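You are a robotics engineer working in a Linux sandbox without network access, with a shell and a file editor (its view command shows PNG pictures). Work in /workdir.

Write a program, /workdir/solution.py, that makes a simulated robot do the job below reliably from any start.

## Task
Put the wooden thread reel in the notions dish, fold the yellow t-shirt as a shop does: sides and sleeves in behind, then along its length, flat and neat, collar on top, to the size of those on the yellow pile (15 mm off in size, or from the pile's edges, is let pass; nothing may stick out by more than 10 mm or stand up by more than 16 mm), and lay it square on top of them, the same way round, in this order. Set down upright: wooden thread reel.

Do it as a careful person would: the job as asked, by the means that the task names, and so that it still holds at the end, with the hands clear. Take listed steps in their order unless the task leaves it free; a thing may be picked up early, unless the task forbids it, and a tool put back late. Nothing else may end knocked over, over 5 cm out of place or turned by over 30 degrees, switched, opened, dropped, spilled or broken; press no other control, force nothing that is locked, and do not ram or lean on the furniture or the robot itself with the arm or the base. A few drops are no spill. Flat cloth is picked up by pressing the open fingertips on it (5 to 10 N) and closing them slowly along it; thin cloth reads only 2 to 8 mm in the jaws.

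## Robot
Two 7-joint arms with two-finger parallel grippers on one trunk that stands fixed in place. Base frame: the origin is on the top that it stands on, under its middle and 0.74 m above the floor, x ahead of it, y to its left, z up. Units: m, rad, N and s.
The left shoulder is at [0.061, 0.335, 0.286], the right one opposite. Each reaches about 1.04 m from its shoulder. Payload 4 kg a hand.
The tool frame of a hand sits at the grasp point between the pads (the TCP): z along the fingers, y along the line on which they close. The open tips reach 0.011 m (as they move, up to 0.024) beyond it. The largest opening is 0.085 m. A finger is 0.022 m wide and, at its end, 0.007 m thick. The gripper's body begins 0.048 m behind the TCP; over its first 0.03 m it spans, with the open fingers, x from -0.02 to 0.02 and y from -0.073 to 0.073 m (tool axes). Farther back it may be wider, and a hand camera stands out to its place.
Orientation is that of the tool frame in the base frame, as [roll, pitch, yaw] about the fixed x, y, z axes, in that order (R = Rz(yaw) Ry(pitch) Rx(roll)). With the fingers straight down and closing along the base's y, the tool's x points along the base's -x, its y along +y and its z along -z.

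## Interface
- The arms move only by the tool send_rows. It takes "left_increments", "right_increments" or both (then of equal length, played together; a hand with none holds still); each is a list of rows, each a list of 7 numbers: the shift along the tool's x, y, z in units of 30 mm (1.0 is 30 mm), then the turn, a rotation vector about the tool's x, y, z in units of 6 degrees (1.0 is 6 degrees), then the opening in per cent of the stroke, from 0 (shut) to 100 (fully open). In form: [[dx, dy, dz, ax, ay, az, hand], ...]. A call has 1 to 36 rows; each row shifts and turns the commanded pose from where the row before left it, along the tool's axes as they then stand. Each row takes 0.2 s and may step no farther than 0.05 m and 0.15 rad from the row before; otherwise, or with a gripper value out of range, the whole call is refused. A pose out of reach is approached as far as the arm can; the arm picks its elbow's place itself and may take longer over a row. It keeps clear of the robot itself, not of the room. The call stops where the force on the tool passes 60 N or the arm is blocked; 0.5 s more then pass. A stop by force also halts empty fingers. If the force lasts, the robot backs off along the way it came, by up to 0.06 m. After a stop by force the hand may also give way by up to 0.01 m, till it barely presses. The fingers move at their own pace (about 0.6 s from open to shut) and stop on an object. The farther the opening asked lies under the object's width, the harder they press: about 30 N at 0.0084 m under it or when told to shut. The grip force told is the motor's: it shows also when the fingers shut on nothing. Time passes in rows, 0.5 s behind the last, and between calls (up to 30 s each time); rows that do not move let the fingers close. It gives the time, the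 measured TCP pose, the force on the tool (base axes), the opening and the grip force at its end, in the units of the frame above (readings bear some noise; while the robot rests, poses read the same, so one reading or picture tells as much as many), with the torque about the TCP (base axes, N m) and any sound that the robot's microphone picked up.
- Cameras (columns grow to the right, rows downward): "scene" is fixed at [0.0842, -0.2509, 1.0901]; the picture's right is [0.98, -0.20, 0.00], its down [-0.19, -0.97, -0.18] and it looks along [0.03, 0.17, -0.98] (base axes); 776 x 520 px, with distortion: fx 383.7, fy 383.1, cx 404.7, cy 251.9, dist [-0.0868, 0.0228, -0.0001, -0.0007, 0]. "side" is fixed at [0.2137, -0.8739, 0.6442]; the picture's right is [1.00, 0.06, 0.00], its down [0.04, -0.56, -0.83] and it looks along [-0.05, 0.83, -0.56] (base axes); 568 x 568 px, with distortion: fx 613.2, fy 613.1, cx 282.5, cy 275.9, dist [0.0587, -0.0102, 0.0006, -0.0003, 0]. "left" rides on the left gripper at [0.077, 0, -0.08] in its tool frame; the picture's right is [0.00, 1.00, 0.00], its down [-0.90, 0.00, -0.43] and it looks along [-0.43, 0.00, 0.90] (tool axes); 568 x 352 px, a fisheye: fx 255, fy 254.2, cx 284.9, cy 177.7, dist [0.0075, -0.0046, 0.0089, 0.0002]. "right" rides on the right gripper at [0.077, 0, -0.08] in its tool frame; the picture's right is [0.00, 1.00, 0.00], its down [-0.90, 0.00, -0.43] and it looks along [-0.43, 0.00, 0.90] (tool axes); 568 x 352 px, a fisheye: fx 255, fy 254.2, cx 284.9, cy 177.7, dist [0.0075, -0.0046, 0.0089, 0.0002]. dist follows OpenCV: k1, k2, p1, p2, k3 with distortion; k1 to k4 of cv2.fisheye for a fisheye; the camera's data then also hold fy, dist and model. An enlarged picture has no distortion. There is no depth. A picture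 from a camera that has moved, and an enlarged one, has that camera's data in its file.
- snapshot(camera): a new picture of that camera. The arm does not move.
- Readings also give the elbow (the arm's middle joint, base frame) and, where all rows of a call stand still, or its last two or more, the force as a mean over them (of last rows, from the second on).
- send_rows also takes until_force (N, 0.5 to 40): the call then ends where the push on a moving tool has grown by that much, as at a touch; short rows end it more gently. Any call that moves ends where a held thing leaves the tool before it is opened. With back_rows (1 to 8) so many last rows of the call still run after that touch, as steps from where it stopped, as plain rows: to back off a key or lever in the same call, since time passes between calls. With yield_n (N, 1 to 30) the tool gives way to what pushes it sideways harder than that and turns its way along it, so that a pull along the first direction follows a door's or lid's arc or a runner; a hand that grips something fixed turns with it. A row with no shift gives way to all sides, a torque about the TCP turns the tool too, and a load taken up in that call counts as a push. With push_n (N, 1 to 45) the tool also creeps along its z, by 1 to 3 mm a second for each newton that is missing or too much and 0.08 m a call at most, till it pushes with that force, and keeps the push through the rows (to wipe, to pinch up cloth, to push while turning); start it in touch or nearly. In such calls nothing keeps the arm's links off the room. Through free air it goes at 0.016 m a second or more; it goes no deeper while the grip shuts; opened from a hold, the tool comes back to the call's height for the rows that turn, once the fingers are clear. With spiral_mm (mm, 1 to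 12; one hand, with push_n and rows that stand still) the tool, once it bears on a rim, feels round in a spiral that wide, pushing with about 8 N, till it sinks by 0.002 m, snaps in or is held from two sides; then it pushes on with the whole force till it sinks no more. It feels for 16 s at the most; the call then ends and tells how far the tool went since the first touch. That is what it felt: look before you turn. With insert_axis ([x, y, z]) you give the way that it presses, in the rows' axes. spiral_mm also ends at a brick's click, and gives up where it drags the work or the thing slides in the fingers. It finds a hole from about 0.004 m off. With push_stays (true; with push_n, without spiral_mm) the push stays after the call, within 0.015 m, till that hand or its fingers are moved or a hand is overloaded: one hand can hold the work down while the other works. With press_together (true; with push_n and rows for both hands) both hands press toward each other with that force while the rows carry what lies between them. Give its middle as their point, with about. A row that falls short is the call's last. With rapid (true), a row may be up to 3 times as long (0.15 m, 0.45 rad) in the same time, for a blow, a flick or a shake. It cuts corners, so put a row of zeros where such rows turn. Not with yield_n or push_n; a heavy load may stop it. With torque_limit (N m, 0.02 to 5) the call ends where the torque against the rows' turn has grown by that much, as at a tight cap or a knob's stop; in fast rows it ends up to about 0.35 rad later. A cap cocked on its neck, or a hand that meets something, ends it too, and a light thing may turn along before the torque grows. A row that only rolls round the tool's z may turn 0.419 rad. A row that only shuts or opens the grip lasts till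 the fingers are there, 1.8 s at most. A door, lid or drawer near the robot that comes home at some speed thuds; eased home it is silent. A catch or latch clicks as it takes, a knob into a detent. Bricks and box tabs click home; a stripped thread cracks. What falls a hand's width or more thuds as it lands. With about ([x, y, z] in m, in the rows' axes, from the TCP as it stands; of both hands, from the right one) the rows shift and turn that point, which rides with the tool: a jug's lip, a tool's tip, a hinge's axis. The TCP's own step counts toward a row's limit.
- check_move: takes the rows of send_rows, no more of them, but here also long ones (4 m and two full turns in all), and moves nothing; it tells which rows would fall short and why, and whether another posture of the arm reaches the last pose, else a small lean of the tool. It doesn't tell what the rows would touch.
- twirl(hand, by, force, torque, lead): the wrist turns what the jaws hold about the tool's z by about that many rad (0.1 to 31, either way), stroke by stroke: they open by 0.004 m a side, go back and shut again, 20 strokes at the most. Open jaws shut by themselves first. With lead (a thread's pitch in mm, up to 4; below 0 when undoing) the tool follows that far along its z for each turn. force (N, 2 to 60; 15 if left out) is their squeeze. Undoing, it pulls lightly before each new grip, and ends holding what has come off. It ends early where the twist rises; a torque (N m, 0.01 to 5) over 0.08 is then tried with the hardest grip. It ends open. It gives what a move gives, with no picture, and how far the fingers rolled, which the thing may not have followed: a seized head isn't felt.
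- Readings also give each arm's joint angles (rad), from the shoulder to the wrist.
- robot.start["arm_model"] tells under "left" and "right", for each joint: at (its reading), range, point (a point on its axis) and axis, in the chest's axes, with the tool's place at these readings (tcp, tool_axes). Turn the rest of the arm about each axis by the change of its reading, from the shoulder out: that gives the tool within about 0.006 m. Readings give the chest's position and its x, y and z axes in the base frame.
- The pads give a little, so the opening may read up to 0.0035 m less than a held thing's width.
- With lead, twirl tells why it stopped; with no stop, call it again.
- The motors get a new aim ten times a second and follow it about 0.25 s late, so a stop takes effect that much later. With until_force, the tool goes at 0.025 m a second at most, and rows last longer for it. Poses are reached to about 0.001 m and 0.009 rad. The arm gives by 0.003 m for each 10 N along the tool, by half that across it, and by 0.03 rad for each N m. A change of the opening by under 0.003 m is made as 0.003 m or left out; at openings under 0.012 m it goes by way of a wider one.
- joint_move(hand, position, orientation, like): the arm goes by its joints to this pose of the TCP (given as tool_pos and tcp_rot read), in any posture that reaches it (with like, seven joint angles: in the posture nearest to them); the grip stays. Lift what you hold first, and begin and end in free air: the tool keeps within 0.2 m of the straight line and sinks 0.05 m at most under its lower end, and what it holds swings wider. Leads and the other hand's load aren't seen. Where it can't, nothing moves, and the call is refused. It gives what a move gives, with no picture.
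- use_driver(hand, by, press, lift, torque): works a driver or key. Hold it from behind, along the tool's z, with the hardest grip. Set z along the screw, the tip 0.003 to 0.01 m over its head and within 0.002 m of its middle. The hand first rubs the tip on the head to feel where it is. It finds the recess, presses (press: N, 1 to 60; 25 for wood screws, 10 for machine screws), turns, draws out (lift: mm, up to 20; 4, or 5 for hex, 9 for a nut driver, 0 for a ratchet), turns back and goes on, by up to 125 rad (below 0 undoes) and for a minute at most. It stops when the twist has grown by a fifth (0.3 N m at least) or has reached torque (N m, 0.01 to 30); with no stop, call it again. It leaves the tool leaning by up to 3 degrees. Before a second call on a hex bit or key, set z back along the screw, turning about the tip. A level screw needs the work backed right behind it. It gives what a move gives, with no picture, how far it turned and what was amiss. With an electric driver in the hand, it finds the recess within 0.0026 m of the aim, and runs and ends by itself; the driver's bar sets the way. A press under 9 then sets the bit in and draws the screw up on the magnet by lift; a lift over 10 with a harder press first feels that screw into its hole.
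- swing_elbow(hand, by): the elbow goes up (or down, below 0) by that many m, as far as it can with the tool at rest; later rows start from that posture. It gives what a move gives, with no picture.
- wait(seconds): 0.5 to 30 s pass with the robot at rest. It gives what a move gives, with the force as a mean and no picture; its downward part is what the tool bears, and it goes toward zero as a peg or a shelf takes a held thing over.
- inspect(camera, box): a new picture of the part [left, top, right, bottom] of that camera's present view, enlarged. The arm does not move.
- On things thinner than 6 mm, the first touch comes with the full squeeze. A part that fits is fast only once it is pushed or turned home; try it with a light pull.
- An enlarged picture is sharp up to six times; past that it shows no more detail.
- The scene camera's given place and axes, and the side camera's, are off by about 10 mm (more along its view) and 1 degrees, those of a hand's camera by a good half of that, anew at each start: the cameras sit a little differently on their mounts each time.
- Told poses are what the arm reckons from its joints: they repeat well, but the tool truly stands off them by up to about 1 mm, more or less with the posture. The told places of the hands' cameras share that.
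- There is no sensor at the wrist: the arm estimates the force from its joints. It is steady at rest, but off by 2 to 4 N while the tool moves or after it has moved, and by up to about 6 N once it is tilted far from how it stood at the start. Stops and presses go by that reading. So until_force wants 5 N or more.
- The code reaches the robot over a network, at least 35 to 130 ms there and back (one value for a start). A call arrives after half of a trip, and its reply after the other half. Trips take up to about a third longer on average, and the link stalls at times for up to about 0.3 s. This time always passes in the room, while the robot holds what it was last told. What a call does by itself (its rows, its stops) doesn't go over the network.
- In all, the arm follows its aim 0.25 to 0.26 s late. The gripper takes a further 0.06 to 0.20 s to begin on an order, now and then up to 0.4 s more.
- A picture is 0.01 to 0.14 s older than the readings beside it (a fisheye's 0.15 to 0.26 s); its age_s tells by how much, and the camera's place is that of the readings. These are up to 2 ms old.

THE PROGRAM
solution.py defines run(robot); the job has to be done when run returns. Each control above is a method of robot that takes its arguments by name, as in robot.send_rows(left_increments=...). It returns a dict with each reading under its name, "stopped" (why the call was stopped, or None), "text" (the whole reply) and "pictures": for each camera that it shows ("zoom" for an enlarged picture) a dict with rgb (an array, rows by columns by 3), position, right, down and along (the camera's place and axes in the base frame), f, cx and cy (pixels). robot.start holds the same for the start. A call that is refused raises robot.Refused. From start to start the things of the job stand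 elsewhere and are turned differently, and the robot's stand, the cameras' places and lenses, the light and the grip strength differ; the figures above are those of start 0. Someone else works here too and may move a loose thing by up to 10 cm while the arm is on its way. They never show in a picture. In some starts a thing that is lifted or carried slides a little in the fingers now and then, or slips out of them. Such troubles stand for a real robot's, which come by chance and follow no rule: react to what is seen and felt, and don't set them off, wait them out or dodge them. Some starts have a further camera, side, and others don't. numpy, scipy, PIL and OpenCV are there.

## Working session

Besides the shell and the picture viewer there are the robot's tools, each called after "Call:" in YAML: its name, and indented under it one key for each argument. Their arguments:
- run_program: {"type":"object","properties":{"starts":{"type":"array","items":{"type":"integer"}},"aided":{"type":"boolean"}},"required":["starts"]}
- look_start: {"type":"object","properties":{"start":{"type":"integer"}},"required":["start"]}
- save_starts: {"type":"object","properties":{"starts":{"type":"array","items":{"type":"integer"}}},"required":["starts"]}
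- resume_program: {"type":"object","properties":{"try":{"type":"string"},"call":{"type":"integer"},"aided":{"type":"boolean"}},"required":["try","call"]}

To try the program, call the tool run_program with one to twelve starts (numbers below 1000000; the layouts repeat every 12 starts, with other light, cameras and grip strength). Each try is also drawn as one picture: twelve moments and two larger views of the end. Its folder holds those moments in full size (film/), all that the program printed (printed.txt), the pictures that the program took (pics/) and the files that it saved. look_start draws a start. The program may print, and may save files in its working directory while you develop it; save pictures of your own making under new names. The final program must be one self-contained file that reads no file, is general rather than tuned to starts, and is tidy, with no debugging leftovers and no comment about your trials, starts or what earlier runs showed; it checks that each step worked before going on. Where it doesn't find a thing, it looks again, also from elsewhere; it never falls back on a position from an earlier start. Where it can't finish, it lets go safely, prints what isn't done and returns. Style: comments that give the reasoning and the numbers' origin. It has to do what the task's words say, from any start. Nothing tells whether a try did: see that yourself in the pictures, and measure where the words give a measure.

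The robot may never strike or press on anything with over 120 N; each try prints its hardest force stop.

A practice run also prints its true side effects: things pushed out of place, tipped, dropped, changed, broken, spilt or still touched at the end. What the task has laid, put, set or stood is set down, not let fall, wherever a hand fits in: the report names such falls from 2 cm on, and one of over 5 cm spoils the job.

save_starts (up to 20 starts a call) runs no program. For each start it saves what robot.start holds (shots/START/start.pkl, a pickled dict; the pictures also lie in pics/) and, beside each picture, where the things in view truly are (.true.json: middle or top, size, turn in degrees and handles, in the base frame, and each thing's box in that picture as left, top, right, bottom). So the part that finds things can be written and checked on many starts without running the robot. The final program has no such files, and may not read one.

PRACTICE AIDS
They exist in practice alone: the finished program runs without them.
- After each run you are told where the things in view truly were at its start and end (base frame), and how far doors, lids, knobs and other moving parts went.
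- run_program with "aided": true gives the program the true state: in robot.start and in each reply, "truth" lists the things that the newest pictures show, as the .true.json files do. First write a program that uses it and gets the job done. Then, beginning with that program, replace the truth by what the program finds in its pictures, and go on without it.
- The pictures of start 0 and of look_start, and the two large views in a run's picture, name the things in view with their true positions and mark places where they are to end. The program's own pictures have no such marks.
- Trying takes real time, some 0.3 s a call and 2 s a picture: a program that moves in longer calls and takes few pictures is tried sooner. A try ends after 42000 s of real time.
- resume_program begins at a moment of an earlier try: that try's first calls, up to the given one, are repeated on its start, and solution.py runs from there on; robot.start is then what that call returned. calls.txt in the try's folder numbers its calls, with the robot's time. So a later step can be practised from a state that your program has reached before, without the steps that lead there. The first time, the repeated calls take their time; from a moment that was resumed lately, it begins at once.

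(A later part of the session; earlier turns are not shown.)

```bash
cd /workdir; cat src/g_fold.py
```

```text
# --------------------------------------------------------------------------------------------
# Handling the shirt
# --------------------------------------------------------------------------------------------

FRONT = 0.415           # the table's front edge; the right half of the table is free up to there
NEAR_LINE = 0.125       # cloth is drawn up to here: the right arm's foot reaches to x = 0.106
# The side creases run this far from the shirt's middle, at the shoulder and at the hem. They
# close in a little toward the hem, since narrow flaps spring open while the folded shirt hangs.
CREASE_TOP, CREASE_HEM = 0.092, 0.077
HEM_SHORT = 0.02        # the hem is laid this far short of the collar's top
SPLAY = 0.2             # two hands side by side lean apart by this much each (rad)
JAW, BITE = 0.038, 0.022    # a pinch that takes in 30 mm of an edge or more leaves it curled
LEFT_WAITS = Aim((0.42, 0.20, 0.26), 0.0, STROKE, UPRIGHT)
RIGHT_LOOKS = Aim((0.30, -0.31, 0.34), 0.0, STROKE, UPRIGHT)
ROUNDS = 14
FIRM = 0.0018           # jaws that read less hold one flat layer, which slides out under a pull


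class View:
    """The loose shirt as a hand's camera sees it on the table."""

    def __init__(self, picture, pile, z=0.005, res=0.002, below=0.26):
        self.plan = plan = Plan(picture, (-0.10, -0.70), (0.52, below), z, res)
        tint = yellowness(picture.rgb)
        level = cloth_level(plan)
        mask = (tint > level).astype(np.uint8)
        cv2.fillConvexPoly(mask, cv2.convexHull(np.round(picture.project(pile.box(0.012))).astype(np.int32)), 0)
        mask = largest(cv2.morphologyEx((plan.warp(mask * 255) > 127).astype(np.uint8), cv2.MORPH_OPEN, disc(1)))
        # The white print on the chest belongs to the shirt, also where it lies at an edge.
        white = (plan.warp(tint) < 0.3 * level) & (plan.rgb.min(2) > 110) & (plan.x < FRONT)
        white &= cv2.morphologyEx(mask.astype(np.uint8), cv2.MORPH_CLOSE, disc(int(0.045 / res))) > 0
        white = largest(white)
        self.print_area = white.sum() * res ** 2
        if self.print_area > 2e-4:
            mask |= cv2.morphologyEx((mask | white).astype(np.uint8), cv2.MORPH_CLOSE, disc(int(0.008 / res))) > 0
        self.mask = filled(mask)
        self.cloth = plan.points(self.mask)
        rim = self.mask & (cv2.erode(self.mask.astype(np.uint8), disc(1)) == 0)
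        self.outline = plan.points(rim & (plan.x < FRONT))[::3]
        self.area = self.mask.sum() * res ** 2

    def overlap(self, outside):
        """How well a shape matches the cloth on the table (common area over joint area)."""
        points = np.column_stack([self.plan.x[::3, ::3].ravel(), self.plan.y[::3, ::3].ravel()])
        on_table = points[:, 0] < FRONT
        shape, seen = (outside(points) < 0) & on_table, self.mask[::3, ::3].ravel() & on_table
        return (shape & seen).sum() / max((shape | seen).sum(), 1)

    def miss(self, points):
        """How far these points lie from the cloth's outline, at the most."""
        return np.linalg.norm(self.outline - np.reshape(points, (-1, 1, 2)), axis=-1).min(1).max()

    def edge(self, point, out, width=0.006):
        """Where the cloth ends on the line through a point."""
        line = self.cloth[np.abs((self.cloth - point) @ left_of(out)) < width]
        if not len(line):
            raise Mishap("no cloth lies where an edge was expected")
        return point + out * ((line - point) @ out).max()

    def tip(self, way, near=None):
        """The cloth's farthest point along a way (near a place, if given), and how it points."""
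        cloth = self.cloth if near is None else self.cloth[np.linalg.norm(self.cloth - near, axis=1) < 0.04]
        cloth = cloth[cloth[:, 0] < FRONT]
        if not len(cloth):
            raise Mishap("no cloth lies where a corner was expected")
        end = cloth[(cloth @ way).argmax()]
        return end, unit(end - self.cloth[np.linalg.norm(self.cloth - end, axis=1) < 0.045].mean(0))


class Outline:
    """The frame of a folded shirt: its middle line, found half way between its sides."""

    def __init__(self, view, up, turn=True):
        self.view, self.up, self.middle = view, up, view.cloth.mean(0)
        for _ in range(3):
            self.across = -left_of(self.up)
            self.bottom, self.top = np.percentile((view.cloth - self.middle) @ self.up, (0.1, 99.9))
            if turn:
                heights = np.linspace(self.bottom + 0.04, self.top - 0.025, 12)
                middles = np.array([self.side(1, h) + self.side(-1, h) for h in heights]) / 2
                self.middle, self.up = middles.mean(0), unit(np.polyfit(heights, middles, 1)[0])
        self.across = -left_of(self.up)
        self.bottom, self.top = np.percentile((view.cloth - self.middle) @ self.up, (0.1, 99.9))

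    def own(self, points):
        return (points - self.middle) @ np.array([self.across, self.up]).T

    def side(self, sign, height):
        return self.view.edge(self.middle + height * self.up, sign * self.across)

    def width(self, height):
        return float((self.side(1, height) - self.side(-1, height)) @ self.across)


class Tailor:
    """Spreads the shirt, folds it and lays it on the pile."""

    def __init__(self, arms, eyes, pile):
        self.arms, self.eyes, self.pile = arms, eyes, pile
        self.left, self.right = arms.left, arms.right

    # ---- small steps

    def holds(self, hand):
        """Empty jaws read 0, one layer of cloth reads about 1 mm."""
        return hand.aim.gap == 0 and self.arms.gap(hand) > 0.0005

    def carry(self, *legs, **options):
        self.arms.must(*legs, **options)
        if not all(self.holds(h) for h in (self.left, self.right) if h in legs[-1]):
            raise Mishap("the cloth is no longer in the fingers")

    def grip(self, hand, point, out, heading=None):
        """A level pinch about a point, with the jaws closing along `out`."""
        if heading is None:
            heading = hand.heading_for(at(point, 0), bearing(out))
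        return hand.level_grip(at(point, 0), heading)

    def pinch(self, aims, inward, gap=JAW, floor=0.0, firm=FIRM):
        """Press the open fingertips on the cloth and close them slowly. The arm gives 0.3 mm for
        each newton, so an order 1.5 mm under the surface presses with 5 to 10 N. A hand that gets
        no firm hold tries again a little farther inward."""
        def low(aim, above, opening, aside=0.0):
            along, across = (abs(aim.lean @ ray(aim.heading + turn)) for turn in (0, np.pi / 2))
            corner = 0.011 * np.sin(along) + (opening / 2 + 0.007) * np.sin(across)    # fingers are 22 x 7 mm
            return at(aim.pos[:2] + aside * ray(aim.heading),
                      floor + above + (tip_reach(opening) - TIPS) * np.cos(np.linalg.norm(aim.lean)) + corner)

        approach = [{h: Aim(low(a, 0.075, gap), a.heading, gap, a.lean) for h, a in aims.items()}]
        for _ in range(3):
            self.arms.must(*approach, {h: Aim(low(a, 0.025, gap)) for h, a in aims.items()},
                           {**{h: Aim(low(a, -0.0015, gap)) for h, a in aims.items()}, "speed": 0.05}, checked=True)
            # The rows sway by a millimetre, since a row that only shuts the grip lasts up to 1.8 s.
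            self.arms.must(*[{h: Aim(low(a, -0.0015, gap * f, aside), gap=gap * f) for h, a in aims.items()}
                             for f, aside in ((0.8, 0.0013), (0.6, 0), (0.4, -0.0013), (0.2, 0), (0, 0.0013), (0, 0))])
            aims = {h: Aim(a.pos + at(inward[h] * 0.005, 0), a.heading, None, a.lean) for h, a in aims.items() if self.arms.gap(h) < firm}
            if not aims:
                return
            LOG.w('REPINCH', [self.arms.gap(h) for h in aims])  #DEV
            approach = [{**{h: Aim(h.aim.pos + 0.003 * UP, gap=gap) for h in aims}, "time": 0.6}]
        raise Mishap("the fingers get no firm hold of the cloth")

    def release(self, ways, sweep, opening=0.026):
        """Open a little and slide off along the cloth's way, which strokes the pinched edge flat."""
        self.arms.must({**{h: Aim(h.aim.pos + at(w * 0.004, 0), gap=opening) for h, w in ways.items()}, "time": 0.6},
                {**{h: Aim(h.aim.pos + at(w * sweep, 0)) for h, w in ways.items()}, "speed": 0.08},
                {h: Aim(h.aim.pos + at(w * sweep, 0.06)) for h, w in ways.items()})

    def look(self, z=0.005, res=0.002):
        """Both hands go clear, and the right one looks down on the working place."""
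        self.arms.go({h: Aim(at(h.aim.pos, max(0.12, h.aim.pos[2]))) for h in (self.left, self.right)},
                     {self.left: LEFT_WAITS, self.right: RIGHT_LOOKS})
        self.arms.settle(self.left)
        self.arms.settle(self.right)
        view = View(self.eyes.take(self.right), self.pile, z, res)
        LOG.view(view)  #DEV
        return view

    def clear_of_pile(self, low_x, high_x):
        """The y up to which the table is free between two x."""
        rim = self.pile.rim(0.008)
        return rim[(rim[:, 0] > low_x) & (rim[:, 0] < high_x), 1].min(initial=0.03)

    # ---- spreading

    def pinch_tip(self, hand, view, way):
        end, out = view.tip(way)
        aims = {hand: self.grip(hand, end - 0.016 * out, left_of(out))}
        LOG.mark(view, aims)  #DEV
        self.pinch(aims, {hand: -out}, 0.045)

    def pinch_sleeve(self, view, lie):
        """Take a sleeve with the right hand, if one shows: the hem's opposite corner then hangs lowest."""
        for own, way in (((0.185, -0.078), (0.53, 0.85)), ((0.228, -0.105), (1.0, 0.1))):
            for side in sorted((1, -1), key=lambda s: view.miss(lie.place([np.multiply(own, (s, 1))]))):
                point, out = lie.pointer(np.multiply(own, (side, 1)), np.multiply(way, (side, 1)))
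                if view.miss(point) < 0.018 and 0.12 < point[0] < FRONT:
                    point = view.outline[np.linalg.norm(view.outline - point, axis=1).argmin()]
                    aims = {self.right: self.grip(self.right, point - 0.017 * out, left_of(out))}
                    LOG.mark(view, aims, lie)  #DEV
                    self.pinch(aims, {self.right: -out}, 0.045)
                    return True
        return False

    def trail(self):
        """Let the shirt hang from the right hand and draw it out along the table, faster than the
        hand sinks. Its lowest point ends farthest from the hand: a corner of the hem or a sleeve."""
        right = self.right
        self.carry({right: Aim(at(right.aim.pos, max(right.aim.pos[2], 0.12)))},
                   {right: Aim((0.31, -0.16, 0.42), 0.0, None, UPRIGHT)}, {right: Aim((0.31, -0.05, 0.52))},
                   {right: Aim(), "time": 0.4})
        self.carry({right: Aim((0.31, -0.22, 0.42))}, {right: Aim((0.31, -0.64, 0.06))})

    def let_go(self, hand):
        self.arms.go({hand: Aim(hand.aim.pos - 0.03 * UP, gap=0.04), "time": 0.4},
                     {hand: Aim(hand.aim.pos + 0.03 * UP, gap=0.06), "time": 0.4})

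    def lay_across(self):
        """With one corner in the right hand, the left takes the opposite one. Held by both, the
        shirt hangs in two flat halves, and is laid so, folded along its diagonal."""
        left, right = self.left, self.right
        self.arms.must({left: Aim((0.31, -0.14, 0.28), 0.0, STROKE, UPRIGHT)})
        view = View(self.eyes.take(left), self.pile)
        LOG.view(view)  #DEV
        self.pinch_tip(left, view, Y_AXIS)
        span = np.linalg.norm((left.aim.pos - right.aim.pos)[:2])

        def both(x, z, span, skew=0.0):
            return {left: Aim((x + skew, -0.13, z), -np.pi / 2, None, UPRIGHT),
                    right: Aim((x - skew, -0.13 - span, z), -np.pi / 2, None, UPRIGHT)}

        self.carry(both(0.40, 0.25, span - 0.02), both(0.47, 0.28, span - 0.02))
        self.arms.go(both(0.47, 0.28, 0.50), until_force=5)
        span = np.linalg.norm(left.aim.pos - right.aim.pos) - 0.02
        LOG.w('span', span)  #DEV
        self.carry(both(0.47, 0.12, span), {**both(0.135, 0.03, span, 0.03), "speed": 0.2}, checked=True)
        self.release({left: -X_AXIS, right: -X_AXIS}, 0.012, 0.035)

    def side_hold(self, view, lie):
        """A point of a shoulder's seam and the hem's corner under it that both lie free, the corner
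        toward the left hand (in the shirt's own frame), or None."""
        for u, side in product((0.122, 0.088, 0.155, 0.06), (1, -1)):
            own = np.array([(u * side, np.interp(u, *HALF_SHIRT[2:5].T) - 0.008), (0.132 * side, -0.385)])
            shoulder, corner = points = lie.place(own)
            beneath = np.where(lie.depth(lie.spread(own))[:, None] < 0, lie.own(points), lie.own(lie.mirrored(points)))
            free = (outside_by(SHIRT, beneath) > 0.018) | (np.linalg.norm(beneath - own, axis=1) < 0.075)
            if (free.all() and view.miss(shoulder) < 0.022 and view.miss(corner) < 0.033
                    and points[:, 0].max() < FRONT - 0.005 and (corner - shoulder)[1] > 0.15):
                return own
        return None

    def hang_and_lay(self, span):
        """Hang the shirt in front of the table by its side, hem in the left hand, and draw it over
        the edge toward the robot. The edge smooths it, and the face that looked outward ends on top."""
        left, right = self.left, self.right
        along = ray(np.radians(100))     # a slant keeps the right hand off its own arm's foot
        out = -left_of(along)
        y = min(self.clear_of_pile(0.05, FRONT) - 0.04, -0.11)
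        ends = {left: np.array([NEAR_LINE, -0.33]) + along * (y + 0.33) / along[1]}
        ends[right] = ends[left] - along * span
        self.carry({h: Aim(at(h.aim.pos, 0.04)) for h in ends},
                   {h: Aim((0.47, y - span * (h is right), 0.27), -np.pi / 2, None, UPRIGHT) for h in ends},
                   {h: Aim((0.48, y - span * (h is right), 0.09)) for h in ends})
        LOG.side(self)  #DEV
        self.carry({**{h: Aim(at(ends[h] + out * 0.16, 0.04)) for h in ends}, "speed": 0.2},
                   {**{h: Aim(at(ends[h], 0.012), np.radians(-80)) for h in ends}, "speed": 0.15})
        self.release({h: -out for h in ends}, 0.016, 0.03)

    def lay_by_side(self, view, lie, hold):
        """Hold a shoulder and the hem's corner under it: so the shirt falls open."""
        side = np.sign(hold[1, 0])
        shoulder, out = lie.pointer(hold[0], (0.45 * side, 0.89))
        corner, corner_out = lie.pointer(hold[1], (0.7 * side, -0.7))
        top = view.edge(shoulder, out)
        if np.linalg.norm(top - shoulder) > 0.05:
            raise Mishap("the shoulder does not lie at the cloth's edge")
        hem, hem_out = view.tip(corner_out, corner)
        aims = {self.left: self.grip(self.left, hem - 0.018 * hem_out, left_of(hem_out)),
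                self.right: self.grip(self.right, top - 0.017 * out, left_of(out))}
        LOG.mark(view, aims, lie)  #DEV
        self.pinch(aims, {self.left: -hem_out, self.right: -out}, 0.042)
        self.hang_and_lay(np.linalg.norm(hold[0] - hold[1]) - 0.02)

    def far_side(self, view, lie):
        """The side of the shirt that lies open and away from the robot, fit for a crease, or 0."""
        side = np.sign(lie.across[0])
        line = lie.spread([(CREASE_TOP * side, -0.025), (CREASE_HEM * side, -0.39)])
        clear = lie.depth(line).min() > 0.06 and lie.layers(line)[1].min() > 0.015
        shown = view.miss(line[0]) < 0.045 and view.miss([line[1], lie.spread((0.12 * side, -0.39))]) < 0.028
        return side if clear and shown and line[:, 0].max() < FRONT - 0.02 and lie.up[1] < -0.8 else 0

    def lay_by_crease(self, view, lie, side):
        """Pinch up both ends of the far side's crease and lay the shirt by them. That turns the
        shirt over, and the side beyond the crease comes to lie folded on top."""
        shoulder = view.edge(lie.spread((CREASE_TOP * side, -0.06)), lie.up) - 0.02 * lie.up
        hem = view.edge(lie.spread((CREASE_HEM * side, -0.33)), -lie.up) + 0.014 * lie.up
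        aims = {self.left: self.grip(self.left, hem, lie.across, bearing(lie.up)),
                self.right: self.grip(self.right, shoulder, lie.across, bearing(lie.up))}
        LOG.mark(view, aims, lie)  #DEV
        self.pinch(aims, {self.left: lie.up, self.right: -lie.up}, 0.04)
        self.hang_and_lay(0.338)

    # ---- folding

    def fold_far_side(self, view, lie, side):
        """Take the far sleeve and the hem's corner, draw the shirt to the front of the table,
        and fold that side over at the pile's width from the first crease."""
        left, right = self.left, self.right
        out, along = lie.normal, left_of(lie.normal)
        corner = view.tip(out + along, lie.spread((0.13 * side, -0.38)))[0]
        points = {left: view.edge(corner - 0.018 * along - 0.03 * out, out, 0.004) - BITE * out,
                  right: view.edge(lie.spread((0.15 * side, -0.145)), out, 0.004) - BITE * out}
        widths = {h: 2 * np.interp(lie.own(p)[1], (-0.39, -0.03), (CREASE_HEM, CREASE_TOP)) for h, p in points.items()}
        flaps = {h: (p - view.edge(p, -out, 0.02)) @ out - widths[h] - 0.003 for h, p in points.items()}
        aims = {h: self.grip(h, p + out * JAW / 2, out, bearing(-along)) for h, p in points.items()}
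        LOG.mark(view, aims, lie); LOG.w('flaps', list(flaps.values()))  #DEV
        self.pinch(aims, {h: -out for h in aims})
        y = min(self.clear_of_pile(0.2, FRONT) - 0.04, -0.09)
        span = (points[left] - points[right]) @ along + 0.004
        ends = {h: np.array([0.305 + widths[h] / 2 + flaps[h], y - span * (h is right)]) for h in points}
        arc = [{**{h: Aim(at(ends[h] + X_AXIS * (flaps[h] - 0.003) * (np.cos(a) - 1), 0.014 + 0.7 * flaps[h] * np.sin(a)))
                   for h in ends}, "speed": 0.15} for a in np.radians(np.arange(30, 181, 30))]
        self.carry({h: Aim(at(h.aim.pos, 0.015)) for h in ends},
                   {**{h: Aim(at(ends[h], 0.015), -np.pi / 2) for h in ends}, "speed": 0.12}, *arc)
        self.release({h: -X_AXIS for h in ends}, 0.031)

    def fold_length(self, view):
        """Take the hem's corners, draw the strip up to the pile (the left arm does not reach the
        collar where it lies), and fold the hem over onto the shoulders. The sleeves stay flat."""
        left, right = self.left, self.right
        strip = Outline(view, Y_AXIS)
        out, along = strip.across, strip.up
        points = {h: view.edge(strip.side(sign, strip.top - 0.025) - sign * 0.017 * out, along, 0.004) - BITE * along
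                  for h, sign in ((left, -1), (right, 1))}
        # The cameras face away from each other, so the hands fit side by side.
        aims = {h: Aim(at(points[h] + along * JAW / 2, 0), bearing(out) - np.pi * (h is left), None, -0.05 * sign * out)
                for h, sign in ((left, -1), (right, 1))}
        LOG.mark(view, aims); LOG.w('strip', strip.top - strip.bottom, [round(strip.width(strip.bottom + d), 3) for d in (0.05, 0.2, 0.36)])  #DEV
        self.arms.must({left: Aim((0.24, 0.02, 0.2), -np.pi / 2), right: Aim((0.40, -0.2, 0.2))},
                {left: Aim((0.23, -0.06, 0.12), -np.pi, JAW, (0.05, 0))})
        self.pinch(aims, {h: -along for h in aims})
        # The strip follows the hands like a board, so they keep their places to each other.
        places = {h: strip.own(p) - (0, strip.top - BITE) for h, p in points.items()}

        def both(middle, z, tip=0.0, speed=0.15):
            return {left: Aim(at(middle + places[left], z), -np.pi, None, (0.1, -tip)),
                    right: Aim(at(middle + places[right], z), 0.0, None, (-0.1, -tip)), "speed": speed}

        fold = np.array([0.305, self.clear_of_pile(0.2, 0.4) - 0.035])
        self.carry({h: Aim(at(h.aim.pos, 0.04)) for h in places},
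                   both(fold + 0.04 * Y_AXIS, 0.085), both(fold + 0.18 * Y_AXIS, 0.075),
                   both(fold + 0.14 * Y_AXIS, 0.12), both(fold + 0.01 * Y_AXIS, 0.15))
        # From here the right camera sees where the collar has come to lie.
        view = View(self.eyes.take(right), self.pile, 0.006, 0.001, below=fold[1] - 0.09)
        collar = Outline(view, Y_AXIS, turn=False)
        shoulders = (collar.side(1, collar.bottom + 0.055) + collar.side(-1, collar.bottom + 0.055)) / 2
        LOG.view(view); LOG.w('collar', shoulders, fold)  #DEV
        if np.linalg.norm(shoulders - (fold - 0.145 * Y_AXIS)) > 0.05:
            raise Mishap("the strip did not follow the hands")
        hem = shoulders + (HEM_SHORT + BITE - 0.055) * Y_AXIS
        places = {h: p * (1, -1) for h, p in places.items()}
        self.carry(both(hem + 0.075 * Y_AXIS, 0.09, 0.35), both(hem, 0.024, 0.4))
        self.release({h: -Y_AXIS for h in places}, 0.03)
        self.arms.must({left: Aim((0.26, -0.05, 0.2), -np.pi / 2)})

    def lay_on_pile(self, view):
        """Take the folded shirt by its fold, where the outer layer wraps all others, let it hang,
        and lay it on the pile from the collar's end outward. That turns it collar up."""
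        left, right, pile = self.left, self.right, self.pile
        packet = Outline(view, Y_AXIS)
        out, along = packet.across, packet.up
        points = {h: view.edge(packet.side(sign, packet.top - 0.035) - sign * 0.018 * out, along, 0.004) - 0.024 * along
                  for h, sign in ((left, 1), (right, -1))}
        aims = {h: Aim(at(points[h] + along * JAW / 2, 0), bearing(out), None, -SPLAY * sign * out)
                for h, sign in ((left, 1), (right, -1))}
        LOG.mark(view, aims); LOG.w('packet', packet.top - packet.bottom, [round(packet.width(packet.bottom + d), 3) for d in (0.05, 0.15)])  #DEV
        self.arms.must({right: Aim(at(points[right] - 0.03 * out, 0.16), 0.0, JAW, (SPLAY, 0)),
                 left: Aim(at(points[left] + 0.05 * out, 0.14), 0.0, JAW, (-SPLAY, 0))})
        self.pinch(aims, {h: -along for h in aims}, floor=0.002, firm=0.0035)
        half = np.linalg.norm(points[left] - points[right]) / 2

        def both(middle, z, turn, tip, speed):
            e = ray(turn)
            return {left: Aim(at(middle + half * e, z), turn, None, tip * left_of(e) - 0.17 * e),
                    right: Aim(at(middle - half * e, z), turn, None, tip * left_of(e) + 0.3 * e), "speed": speed}

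        start, first = (left.aim.pos + right.aim.pos)[:2] / 2, bearing(points[left] - points[right])
        last, near = bearing(pile.across), pile.place((0, pile.LENGTH / 2))
        knee = start + along * ((near - start) @ pile.across) / (along @ pile.across)
        self.carry({h: Aim(at(h.aim.pos, 0.04)) for h in aims}, both(start, 0.10, first, 0.2, 0.18))
        # The flaps creep open while the shirt hangs free. So it is drawn through the turn with its
        # end on the table, lifted for a moment at the pile's collar end, and laid in an arc.
        turn = [both((1 - t) ** 2 * start + 2 * t * (1 - t) * knee + t * t * near, z, first + (last - first) * part, tip, 0.2)
                for t, z, part, tip in ((0.2, 0.125, 0.15, 0.3), (0.4, 0.14, 0.38, 0.4), (0.6, 0.155, 0.65, 0.5),
                                        (0.8, 0.175, 0.92, 0.6), (0.92, 0.2, 1, 0.65), (1.02, 0.236, 1, 0.65))]
        arc = [both(near - d * pile.up, pile.TOP + z, last, tip, 0.2)
               for d, z, tip in ((0.01, 0.17, 0.65), (0.045, 0.163, 0.65), (0.08, 0.152, 0.65), (0.115, 0.132, 0.65),
                                 (0.144, 0.103, 0.7), (0.165, 0.068, 0.75), (0.178, 0.04, 0.8), (0.18, 0.02, 0.8))]
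        self.carry(*turn, *arc)
        self.arms.must({**{h: Aim(h.aim.pos - at(pile.up * 0.003, 0), gap=0.022) for h in aims}, "time": 0.6},
                       {**{h: Aim(h.aim.pos + at(-pile.up * 0.035, 0.012)) for h in aims}, "speed": 0.06},
                       {h: Aim(h.aim.pos + at(-pile.up * 0.06, 0.08)) for h in aims})

    def pat(self, spots):
        """Press the laid shirt flat at these spots of the pile, with 5 to 15 N."""
        right, pile = self.right, self.pile
        legs = []
        for spot in pile.place(spots):
            legs += [{right: Aim(at(spot, pile.TOP + 0.045), bearing(-pile.up), 0.03, UPRIGHT)},
                     {right: Aim(at(spot, pile.TOP + 0.007)), "speed": 0.1}, {right: Aim(at(spot, pile.TOP + 0.005))},
                     {right: Aim(at(spot, pile.TOP + 0.045))}]
        self.arms.must({right: Aim(at(pile.place(spots[0]), 0.13), bearing(-pile.up), 0.03, UPRIGHT)}, *legs)

    # ---- the way from a heap to a strip

    def near_side_folded(self, lie, slack):
        crease = lie.depth(lie.spread([(0, -0.03), (0, -0.39)]))
        return lie.match > 0.9 and np.abs(crease - (CREASE_TOP + 0.002, CREASE_HEM + 0.004)).max() < slack

    def spread_anew(self, view, lie):
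        """Lay the shirt by two opposite corners. If no sleeve is known, a first trail brings one
        corner to light, and a second from that corner the opposite one."""
        right = self.right
        if lie is None or not self.pinch_sleeve(view, lie):
            middle, outer = view.cloth.mean(0), view.cloth[view.cloth[:, 0] > min(0.2, view.cloth[:, 0].max() - 0.03)]
            tip = outer[np.linalg.norm(outer - middle, axis=1).argmax()]
            heaped = np.linalg.norm(tip - middle) < 0.17
            self.pinch_tip(right, view, unit(tip - middle) if heaped else Y_AXIS)
            if heaped:
                self.trail()
                self.let_go(right)
                return
        self.trail()
        LOG.step('across')  #DEV
        self.lay_across()

    def make_strip(self):
        """Work on the shirt until both sides are folded in behind. Each round begins with a look,
        and takes the shortest way on from how the shirt lies."""
        holds = 0       # rounds in a row that held the shirt by a side; too many show a hidden fold
        for _ in range(ROUNDS):
            view = self.look()
            lie = fit_lie(view) if view.area > 0.048 else None
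            LOG.w('lie', view.area, view.print_area, lie and (lie.match, lie.values.round(3)))  #DEV
            lie = lie if lie and lie.match > 0.74 else None
            sure = lie is not None and lie.match > 0.8 and holds < 6
            far, hold = (self.far_side(view, lie), self.side_hold(view, lie)) if sure else (0, None)
            holds = holds + 1 if far or hold is not None else 0
            try:
                if far and self.near_side_folded(lie, 0.008 + 0.002 * holds) and view.print_area < 2e-4:
                    LOG.step('far')  #DEV
                    self.fold_far_side(view, lie, far)
                    return
                if far:
                    LOG.step('crease')  #DEV
                    self.lay_by_crease(view, lie, far)
                elif hold is not None:
                    LOG.step('side')  #DEV
                    self.lay_by_side(view, lie, hold)
                else:
                    LOG.step('trail')  #DEV
                    self.spread_anew(view, lie)
            except Mishap as mishap:
                LOG.step(f'MISHAP {mishap}')  #DEV
                holds += 2
                self.put_down()
        raise GiveUp("the shirt could not be spread out")

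    def put_down(self):
        """After a mishap, lay what is still held on the free part of the table, and open."""
        left, right = hands = self.left, self.right
        holding = [h for h in hands if self.holds(h)]
        keeper = holding[-1] if holding and max(h.aim.pos[2] for h in holding) > 0.03 else None
        others = [h for h in hands if h is not keeper]
        self.arms.go({**{h: Aim(h.aim.pos + 0.003 * UP, gap=0.04) for h in others}, "time": 0.6},
                     {h: Aim(h.aim.pos + 0.08 * UP) for h in others})
        if keeper is right:
            self.arms.go({left: LEFT_WAITS})
            self.arms.go({right: Aim(at(right.aim.pos, 0.3))}, {right: Aim((0.30, -0.15, 0.5), 0.0, None, UPRIGHT)},
                         {right: Aim((0.31, -0.64, 0.06))})
        elif keeper is left:
            self.arms.go({right: Aim((0.30, -0.62, 0.3), 0.0, STROKE, UPRIGHT)})
            self.arms.go({left: Aim(at(left.aim.pos, 0.3))}, {left: Aim((0.29, -0.28, 0.42), -np.pi / 2, None, UPRIGHT)},
                         {left: Aim((0.29, -0.12, 0.07))})
        if keeper:
            self.let_go(keeper)
```

```bash
cd /workdir; cat src/c_vision.py src/d_shirt.py src/e_scene.py
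```

```text
# --------------------------------------------------------------------------------------------
# Seeing
# --------------------------------------------------------------------------------------------

class Picture:
    """A camera's picture with its geometry. `seat` is how the camera truly sits on its mount:
    a shift and a turn along its own axes."""

    def __init__(self, data, seat=(0, 0, 0, 0, 0, 0)):
        self.data, self.rgb = data, np.ascontiguousarray(data["rgb"])
        told = np.array([data["right"], data["down"], data["along"]], float)
        self.place = data["position"] + np.array(seat[:3]) @ told
        self.axes = Rotation.from_rotvec(seat[3:]).as_matrix().T @ told
        self.focal = np.array([data["f"], data.get("fy", data["f"])], float)
        self.centre = np.array([data["cx"], data["cy"]], float)
        self.dist, self.fisheye = data.get("dist"), data.get("model") == "fisheye"

    def project(self, points):
        c = (np.asarray(points, float) - self.place) @ self.axes.T
        xy = c[..., :2] / np.maximum(c[..., 2:], 1e-4)
        if self.dist is not None:
            k, r2 = self.dist, (xy ** 2).sum(-1, keepdims=True)
            if self.fisheye:
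                r = np.sqrt(r2) + 1e-12
                t = np.arctan(r)
                t2 = t * t
                xy = xy * t * (1 + t2 * (k[0] + t2 * (k[1] + t2 * (k[2] + t2 * k[3])))) / r
            else:
                r2 = np.minimum(r2, 3.0)
                tangential = np.array([k[3], k[2]])
                xy = xy * (1 + r2 * (k[0] + r2 * (k[1] + r2 * k[4])) + 2 * (xy @ tangential)[..., None]) + r2 * tangential
        return xy * self.focal + self.centre

    def rays(self, pixels):
        xy = (np.asarray(pixels, float).reshape(-1, 1, 2) - self.centre) / self.focal
        if self.dist is not None:
            undo = cv2.fisheye.undistortPoints if self.fisheye else cv2.undistortPoints
            xy = undo(xy, np.eye(3), np.array(self.dist, float))
        d = np.column_stack([xy.reshape(-1, 2), np.ones(len(xy))]) @ self.axes
        return d / np.linalg.norm(d, axis=1, keepdims=True)

    def on_level(self, pixels, z):
        d = self.rays(pixels)
        return (self.place + d * ((z - self.place[2]) / d[:, 2:]))[:, :2]


class Plan:
    """A picture laid out on a level plane: rows run along x, columns along y."""

    def __init__(self, picture, low, high, z, res):
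        self.low, self.res, self.z, self.picture = np.array(low, float), res, z, picture
        self.x, self.y = np.meshgrid(np.arange(low[0], high[0], res), np.arange(low[1], high[1], res), indexing="ij")
        self.map = picture.project(np.stack([self.x, self.y, np.full_like(self.x, z)], -1)).astype(np.float32)
        self.rgb = self.warp(picture.rgb)

    def warp(self, image):
        return cv2.remap(image, self.map[..., 0], self.map[..., 1], cv2.INTER_LINEAR)

    def points(self, mask):
        return np.column_stack([self.x[mask], self.y[mask]])

    def pixel(self, xy):
        """Column and row of base points."""
        return ((np.asarray(xy)[..., :2] - self.low) / self.res)[..., ::-1]

    def sample(self, layer, xy):
        return cv2.remap(layer.astype(np.float32), self.pixel(xy).astype(np.float32)[None], None, cv2.INTER_LINEAR)[0]


def yellowness(rgb):
    """log(green / blue): it hardly changes with shade. Wood gives 0.3 to 0.45, the cloth twice that."""
    smooth = cv2.GaussianBlur(rgb.astype(np.float32), (0, 0), 0.7)
    return np.log((smooth[..., 1] + 6) / (smooth[..., 2] + 6))


def cloth_level(plan):
    """The yellowness half way between the table's and the cloth's in this picture."""
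    values = yellowness(plan.rgb)[(plan.x > 0.06) & (plan.x < 0.40) & (plan.rgb[..., 0] > 70)]
    values = values[values > 0.15]
    level = 0.58
    for _ in range(4):
        wood, cloth = values[values < level], values[values >= level]
        if min(len(wood), len(cloth)) < 200:
            break
        level = (np.median(wood) + np.median(cloth)) / 2
    return level


def filled(mask):
    outlines, _ = cv2.findContours(mask.astype(np.uint8), cv2.RETR_EXTERNAL, cv2.CHAIN_APPROX_NONE)
    return cv2.drawContours(np.zeros(mask.shape, np.uint8), outlines, -1, 1, -1) > 0


def largest(mask):
    count, labels, stats, _ = cv2.connectedComponentsWithStats(mask.astype(np.uint8))
    return labels == 1 + np.argmax(stats[1:, 4]) if count > 1 else np.zeros(mask.shape, bool)


def blobs(mask, least, most):
    count, labels, stats, _ = cv2.connectedComponentsWithStats(mask.astype(np.uint8))
    return [labels == i for i in range(1, count) if least < stats[i, 4] < most]


def disc(radius):
    return cv2.getStructuringElement(cv2.MORPH_ELLIPSE, (2 * radius + 1, 2 * radius + 1))


def blurred(image, sigma):
    return cv2.GaussianBlur(image.astype(np.float32), (0, 0), sigma)


def find_seat(shots):
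    """How a hand's camera sits on its mount: the seat under which the table's grain, seen with the
    hand turned different ways, falls into one place. Solved from coarse grain to fine."""
    low, high, res = (0.0, -0.35), (0.40, 0.41), 0.002
    spread = np.array([0.005] * 3 + [0.009] * 3)        # the stated error of a hand's camera
    plans = [Plan(Picture(shot), low, high, 0.0, res) for shot in shots]
    grid = np.stack([plans[0].x, plans[0].y, 0 * plans[0].x], -1)[::2, ::2].reshape(-1, 3)
    woods, drifts = [], []
    for plan in plans:
        tint = plan.warp(yellowness(plan.picture.rgb))
        wood = (tint > 0.2) & (tint < cloth_level(plan)) & (plan.rgb[..., 0] > 60)
        woods.append(cv2.erode(wood.astype(np.uint8), disc(4)).astype(np.float32))
        moved = [plan.picture.on_level(Picture(plan.picture.data, step).project(grid), 0.0) for step in np.diag(spread) * 0.1]
        drifts.append(np.stack([plan.pixel(m) - plan.pixel(grid) for m in moved], -1) * 10)
    seat = np.zeros(6)
    for sigma in (3.5, 2.0, 1.0):
        layers = []
        for plan, wood in zip(plans, woods):
            light = np.log(plan.rgb.mean(2) + 5) * wood
            fine, coarse = (blurred(light, s) / (blurred(wood, s) + 1e-4) for s in (sigma, 3 * sigma))
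            grain = (fine - coarse) * wood
            grain /= np.sqrt(blurred(grain ** 2, 6 * sigma) / (blurred(wood, 6 * sigma) + 1e-4) + 0.003 ** 2)
            layers.append(np.dstack([grain, *np.gradient(grain)[::-1], cv2.erode(wood, disc(2))]))
        for _ in range(12):
            seen = []
            for layer, drift in zip(layers, drifts):
                where = (plans[0].pixel(grid) + drift @ seat).astype(np.float32)
                sample = cv2.remap(layer, where[None], None, cv2.INTER_LINEAR)[0]
                seen.append((sample[:, 0], (sample[:, 1:3, None] * drift).sum(1), sample[:, 3] > 0.99))
            normal, pull = 30 * np.eye(6), 30 * seat
            for (a, slope_a, valid_a), (b, slope_b, valid_b) in combinations(seen, 2):
                valid = valid_a & valid_b
                miss, slope = (a - b)[valid], (slope_a - slope_b)[valid]
                weighted = slope.T / (1 + (miss / 0.7) ** 2)
                normal, pull = normal + weighted @ slope, pull + weighted @ miss
            seat = seat - 1.5 * np.linalg.solve(normal, pull)      # noise in the slopes shortens the steps
    return seat * spread


# --------------------------------------------------------------------------------------------
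# The shirt's shape
# --------------------------------------------------------------------------------------------

# Half the outline of the shirt when it lies open (m): across from its middle, and up from the
# top of the collar. Neck, collar's end, shoulder, the sleeve's two corners, armpit, hem.
HALF_SHIRT = np.array([(0.0, -0.018), (0.03, -0.014), (0.052, 0.0), (0.127, -0.042), (0.228, -0.105),
                       (0.187, -0.175), (0.140, -0.160), (0.137, -0.390)])
SHIRT = np.vstack([HALF_SHIRT, HALF_SHIRT[:0:-1] * [-1, 1]])
SHIRT_MIDDLE = np.array([0.0, -0.19])


def outside_by(polygon, points):
    """The distance of points from a polygon's outline, below zero inside."""
    a, edge = polygon, np.roll(polygon, -1, 0) - polygon
    d = points[:, None] - a
    f = np.clip((d * edge).sum(-1) / (edge ** 2).sum(-1), 0, 1)
    distance = np.linalg.norm(d - f[..., None] * edge, axis=-1).min(1)
    spans = (d[..., 1] >= 0) != (d[..., 1] >= edge[:, 1])
    crossed = spans & ((d[..., 0] * edge[:, 1] - d[..., 1] * edge[:, 0]) * edge[:, 1] < 0)
    return np.where(crossed.sum(1) % 2 == 1, -distance, distance)


class Lie:
    """How the shirt lies, if it is open but for one straight fold: the place of the collar's top,
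    the bearing from hem to collar, and the fold's line (its inward normal and offset)."""

    def __init__(self, values):
        self.values = np.array(values, float)
        self.origin, self.up = self.values[:2], ray(self.values[2])
        self.across = -left_of(self.up)
        self.normal, self.offset = ray(self.values[3]), self.values[4]
        self.match = 0.0

    def spread(self, own):
        """Where points of the shirt would lie without the fold."""
        return self.origin + np.asarray(own, float) @ np.array([self.across, self.up])

    def own(self, points):
        return (points - self.origin) @ np.array([self.across, self.up]).T

    def depth(self, points):
        return points @ self.normal - self.offset

    def mirrored(self, points):
        return points - 2 * self.depth(points)[..., None] * self.normal

    def place(self, own):
        points = self.spread(own)
        return np.where(self.depth(points)[..., None] < 0, self.mirrored(points), points)

    def pointer(self, own, way):
        """Where a point of the shirt lies, and where a way from it points."""
        point, ahead = self.place([own, np.add(own, np.multiply(way, 0.002))])
        return point, unit(ahead - point)

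    def layers(self, points):
        """How far points lie outside the open part and outside the part folded over."""
        return outside_by(SHIRT, self.own(points)), outside_by(SHIRT, self.own(self.mirrored(points)))

    def outside(self, points):
        return np.maximum(np.minimum(*self.layers(points)), -self.depth(points))


def rough_lies(points, normal, offset):
    """The best pose on a 6 mm raster for a given fold line, by trying every turn and shift."""
    res, wide, deep = 0.006, 160, 84
    along = -left_of(normal)
    start = points.mean(0) @ along - wide / 2 * res
    cells = np.floor(np.column_stack([points @ along - start, points @ normal - offset]) / res).astype(int)
    seen = np.zeros((deep, wide), np.float32)
    seen[np.clip(cells[:, 1], 0, deep - 1), np.clip(cells[:, 0], 0, wide - 1)] = 1
    spectrum, area, best = np.fft.rfft(seen), seen.sum(), []
    for turn in np.radians(np.arange(0, 360, 6)):
        up = ray(turn)
        corners = (SHIRT - SHIRT_MIDDLE) @ np.array([-left_of(up), up]) / res + [wide / 2 - 0.5, deep + 41.5]
        shape = cv2.fillPoly(np.zeros((2 * deep + 42, wide), np.uint8), [np.round(corners * 16).astype(np.int32)], 1, shift=4)
        shape = cv2.erode(shape, np.ones((2, 2), np.uint8)) > 0      # fillPoly draws half a cell too wide
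        depths = np.arange(0, 42, 2)
        folded = np.array([shape[deep + 42 - k:2 * deep + 42 - k] | shape[42 - k:deep + 42 - k][::-1] for k in depths], np.float32)
        common = np.fft.irfft((np.conj(np.fft.rfft(folded)) * spectrum).sum(1), wide)
        match = common / (area + folded.sum((1, 2))[:, None] - common)
        k, shift = np.unravel_index(match.argmax(), match.shape)
        middle = along * (start + (shift + wide / 2) % wide * res) + normal * (offset + depths[k] * res)
        up = along * up[0] + normal * up[1]
        best.append((match.max(), [*(middle - up * SHIRT_MIDDLE[1]), bearing(up), bearing(normal), offset]))
    peaks = [b for i, b in enumerate(best) if b[0] >= max(best[i - 1][0], best[(i + 1) % len(best)][0])]
    return sorted(peaks, key=lambda b: -b[0])[:3]


def fit_lie(view):
    """The once folded shirt that covers the cloth in a view best. A fold shows as a long straight
    side of the outline's hull."""
    hull = cv2.approxPolyDP(cv2.convexHull(view.cloth.astype(np.float32)), 0.008, True)[:, 0].astype(float)
    sides = np.roll(hull, -1, 0) - hull
    guesses = []
    for i in np.argsort(-np.linalg.norm(sides, axis=1))[:2]:
        normal = left_of(unit(sides[i]))
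        normal *= np.sign((view.cloth.mean(0) - hull[i]) @ normal)
        guesses += rough_lies(view.cloth, normal, hull[i] @ normal)
    lies = []
    for _, guess in sorted(guesses, key=lambda g: -g[0])[:4]:
        lie = Lie(least_squares(lambda v: Lie(v).outside(view.outline), guess, loss="soft_l1", f_scale=0.003,
                                x_scale=[1, 1, 5, 5, 1], max_nfev=30).x)
        lie.match = view.overlap(lie.outside)
        lies.append(lie)
    return max(lies, key=lambda lie: lie.match)


# --------------------------------------------------------------------------------------------
# The things on the table
# --------------------------------------------------------------------------------------------

TABLE_LOW, TABLE_HIGH = (-0.05, -0.66), (0.415, 0.43)       # the part of the top that is searched
REEL_RADIUS, REEL_HEIGHT = 0.018, 0.05
DISH_WIDTH, DISH_RIM, DISH_FLOOR = 0.10, 0.028, 0.004


class Pile:
    """The top shirt of the pile: its middle, the way from its fold to its collar, and its size."""
    WIDTH, LENGTH, TOP = 0.18, 0.199, 0.041
    PRINT = np.array([0.002, -0.0604])      # where the white print sits on it, across and up

    def __init__(self, middle, to_collar):
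        self.middle, self.up = np.array(middle, float), unit(to_collar)
        self.across = -left_of(self.up)

    def place(self, own):
        return self.middle + np.asarray(own, float) @ np.array([self.across, self.up])

    def own(self, points):
        return (points - self.middle) @ np.array([self.across, self.up]).T

    def rim(self, margin=0.0):
        corners = self.place(np.array([(1, 1), (-1, 1), (-1, -1), (1, -1)]) * [self.WIDTH / 2 + margin, self.LENGTH / 2 + margin])
        return np.linspace(corners, np.roll(corners, -1, 0), 20, endpoint=False).reshape(-1, 2)

    def box(self, margin):
        return np.array([at(p, z) for p in self.rim(margin) for z in (0, self.TOP)])


def garments(picture):
    """The pixels that show yellow cloth, with its print, and those of the print's white alone."""
    tint = yellowness(picture.rgb)
    level = cloth_level(Plan(picture, TABLE_LOW, TABLE_HIGH, 0.02, 0.003))
    yellow = cv2.morphologyEx((tint > level).astype(np.uint8), cv2.MORPH_OPEN, disc(1)) > 0
    white = (tint < 0.35 * level) & (picture.rgb.min(2) > 0.6 * np.median(picture.rgb[yellow][:, 0])) if yellow.any() else yellow
    return yellow, white


def spot_pile(picture):
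    """The pile, roughly: a white print with a yellow rectangle of the right size about it."""
    yellow, white = garments(picture)
    plan = Plan(picture, TABLE_LOW, TABLE_HIGH, Pile.TOP, 0.002)
    yellow, white = (plan.warp(m.astype(np.uint8) * 255) > 127 for m in (yellow, white))
    cloth = (yellow | white).astype(np.float32)
    best = 0.0, None
    for blob in blobs(white, 0.001 / plan.res ** 2, 0.004 / plan.res ** 2):
        for angle in np.radians(np.arange(0, 360, 3)):
            pile = Pile(plan.points(blob).mean(0), ray(angle))
            pile.middle = pile.place(-Pile.PRINT)
            inside, around = (plan.sample(m, pile.rim(margin)).mean() for m, margin in ((cloth, -0.022), (yellow, 0.012)))
            if inside > 0.85 and inside - 0.5 * around > best[0]:
                best = inside - 0.5 * around, pile
    return best[1] if best[0] > 0.7 else None


def measure_pile(pictures, rough):
    """The pile's top shirt. What is cloth in all pictures at that shirt's level gives its sides
    without the shirt beneath, and so its turn; its edges are rounded, so the print gives its place."""
    prints, common = [], True
    for picture in pictures:
        yellow, white = garments(picture)
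        plan = Plan(picture, rough.middle - 0.16, rough.middle + 0.16, Pile.TOP - 0.001, 0.001)
        near = np.hypot(*(np.dstack([plan.x, plan.y]) - rough.place(Pile.PRINT)).T).T < 0.05
        white = largest((plan.warp(white.astype(np.uint8) * 255) > 127) & near)
        if white.sum() < 800:
            return None
        prints.append(plan.points(white).mean(0))
        plan = Plan(picture, rough.middle - 0.16, rough.middle + 0.16, Pile.TOP - 0.010, 0.001)
        common = common & (plan.warp(yellow.astype(np.uint8) * 255) > 127)
    cloth, pile = plan.points(largest(common)), rough
    for _ in range(3):
        own, heights = pile.own(cloth), np.arange(-0.07, 0.061, 0.005)
        rows = [own[(np.abs(own[:, 1] - h) < 0.0025) & (np.abs(own[:, 0]) < 0.11), 0] for h in heights]
        if min(map(len, rows)) < 100:
            return None
        slope, offset = np.polyfit(heights, [(row.min() + row.max()) / 2 for row in rows], 1)
        pile = Pile(np.mean(prints, 0), pile.up + slope * pile.across)
        pile.middle = pile.place(-Pile.PRINT)
    return pile if abs(offset) < 0.008 else None


def find_dish(picture):
    """The middle of the teal dish, if all of it is in view."""
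    plan = Plan(picture, TABLE_LOW, np.add(TABLE_HIGH, 0.04), DISH_RIM * 0.7, 0.0015)
    smooth = blurred(plan.rgb, 0.7)
    teal = (smooth[..., 1] > 1.15 * smooth[..., 0] + 3) & (smooth[..., 2] > 1.1 * smooth[..., 0] + 3)
    points = plan.points(largest(cv2.morphologyEx(teal.astype(np.uint8), cv2.MORPH_OPEN, disc(1))))
    if len(points) < 1000:
        return None
    middle, size, _ = cv2.minAreaRect(points.astype(np.float32))
    return np.array(middle, float) if 0.9 * DISH_WIDTH < min(size) and max(size) < 1.35 * DISH_WIDTH else None


def find_reel(picture, floor=0.0):
    """Where the reel stands upright: a dark hole in an even wooden disc at the reel's height,
    with yellow thread under it on the side toward the camera. It wants a slanting view."""
    tint, level = yellowness(picture.rgb), cloth_level(Plan(picture, TABLE_LOW, TABLE_HIGH, 0.02, 0.003))
    plan = Plan(picture, TABLE_LOW, TABLE_HIGH, floor + REEL_HEIGHT, 0.001)
    light, top_tint = np.log(plan.rgb.mean(2) + 5), plan.warp(tint)
    hole = blurred(light, 7) - blurred(light, 2)
    peaks = (hole == cv2.dilate(hole, disc(6))) & (hole > 0.06) & (blurred(top_tint, 7) > 0.15)
    circle = ray(np.linspace(0, 2 * np.pi, 24, endpoint=False)).T

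    def yellow(points):
        return (cv2.remap(tint, picture.project(points).astype(np.float32)[None], None, cv2.INTER_LINEAR) > level).mean()

    best = 0.0, None
    for point, depth in zip(plan.points(peaks), hole[peaks]):
        ring, toward = point + 0.011 * circle, unit(picture.place[:2] - point)
        even = plan.sample(light, ring).std() < 0.08 and 0.15 < np.median(plan.sample(top_tint, ring)) < level
        thread = [at(point + 0.014 * toward + 0.006 * s * left_of(toward), floor + z) for s in (-1, 0, 1) for z in (0.012, 0.02, 0.028)]
        beside = [at(point + 0.026 * s * left_of(toward), floor + z) for s in (-1, 1) for z in (0.012, 0.028)]
        if even and yellow(thread) > 0.5 and yellow(beside) < 0.3 and depth > best[0]:
            best = depth, point
    return best[1]


class Eyes:
    """The hands' cameras."""

    def __init__(self, robot, arms):
        self.robot, self.arms = robot, arms
        self.seats = {hand: np.zeros(6) for hand in (arms.left, arms.right)}

    def take(self, hand):
        reply = self.robot.snapshot(camera=hand.name)
        LOG.seen(reply)  #DEV
        return Picture(reply["pictures"][hand.name], self.seats[hand])

    def aim(self, target, heading, distance=0.33, slant=0.25):
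        """The aim from which a hand's camera looks at a point, between picture's middle and fingers."""
        level = at(ray(heading), 0)
        x, z = np.cos(slant) * level - np.sin(slant) * UP, -np.sin(slant) * level - np.cos(slant) * UP
        camera = target - distance * unit(z - 0.17 * x)
        return Aim(camera - 0.077 * x + (0.08 + TIPS) * z, heading, STROKE, -slant * ray(heading))

    def tour(self, hand, aims):
        pictures = []
        for aim in aims:
            self.arms.go({hand: aim})
            pictures.append(self.take(hand))
        return pictures

    def calibrate(self, hand, pictures):
        """Find the camera's seat from these pictures, and give them back corrected."""
        self.seats[hand] = find_seat([picture.data for picture in pictures])
        return [Picture(picture.data, self.seats[hand]) for picture in pictures]
```

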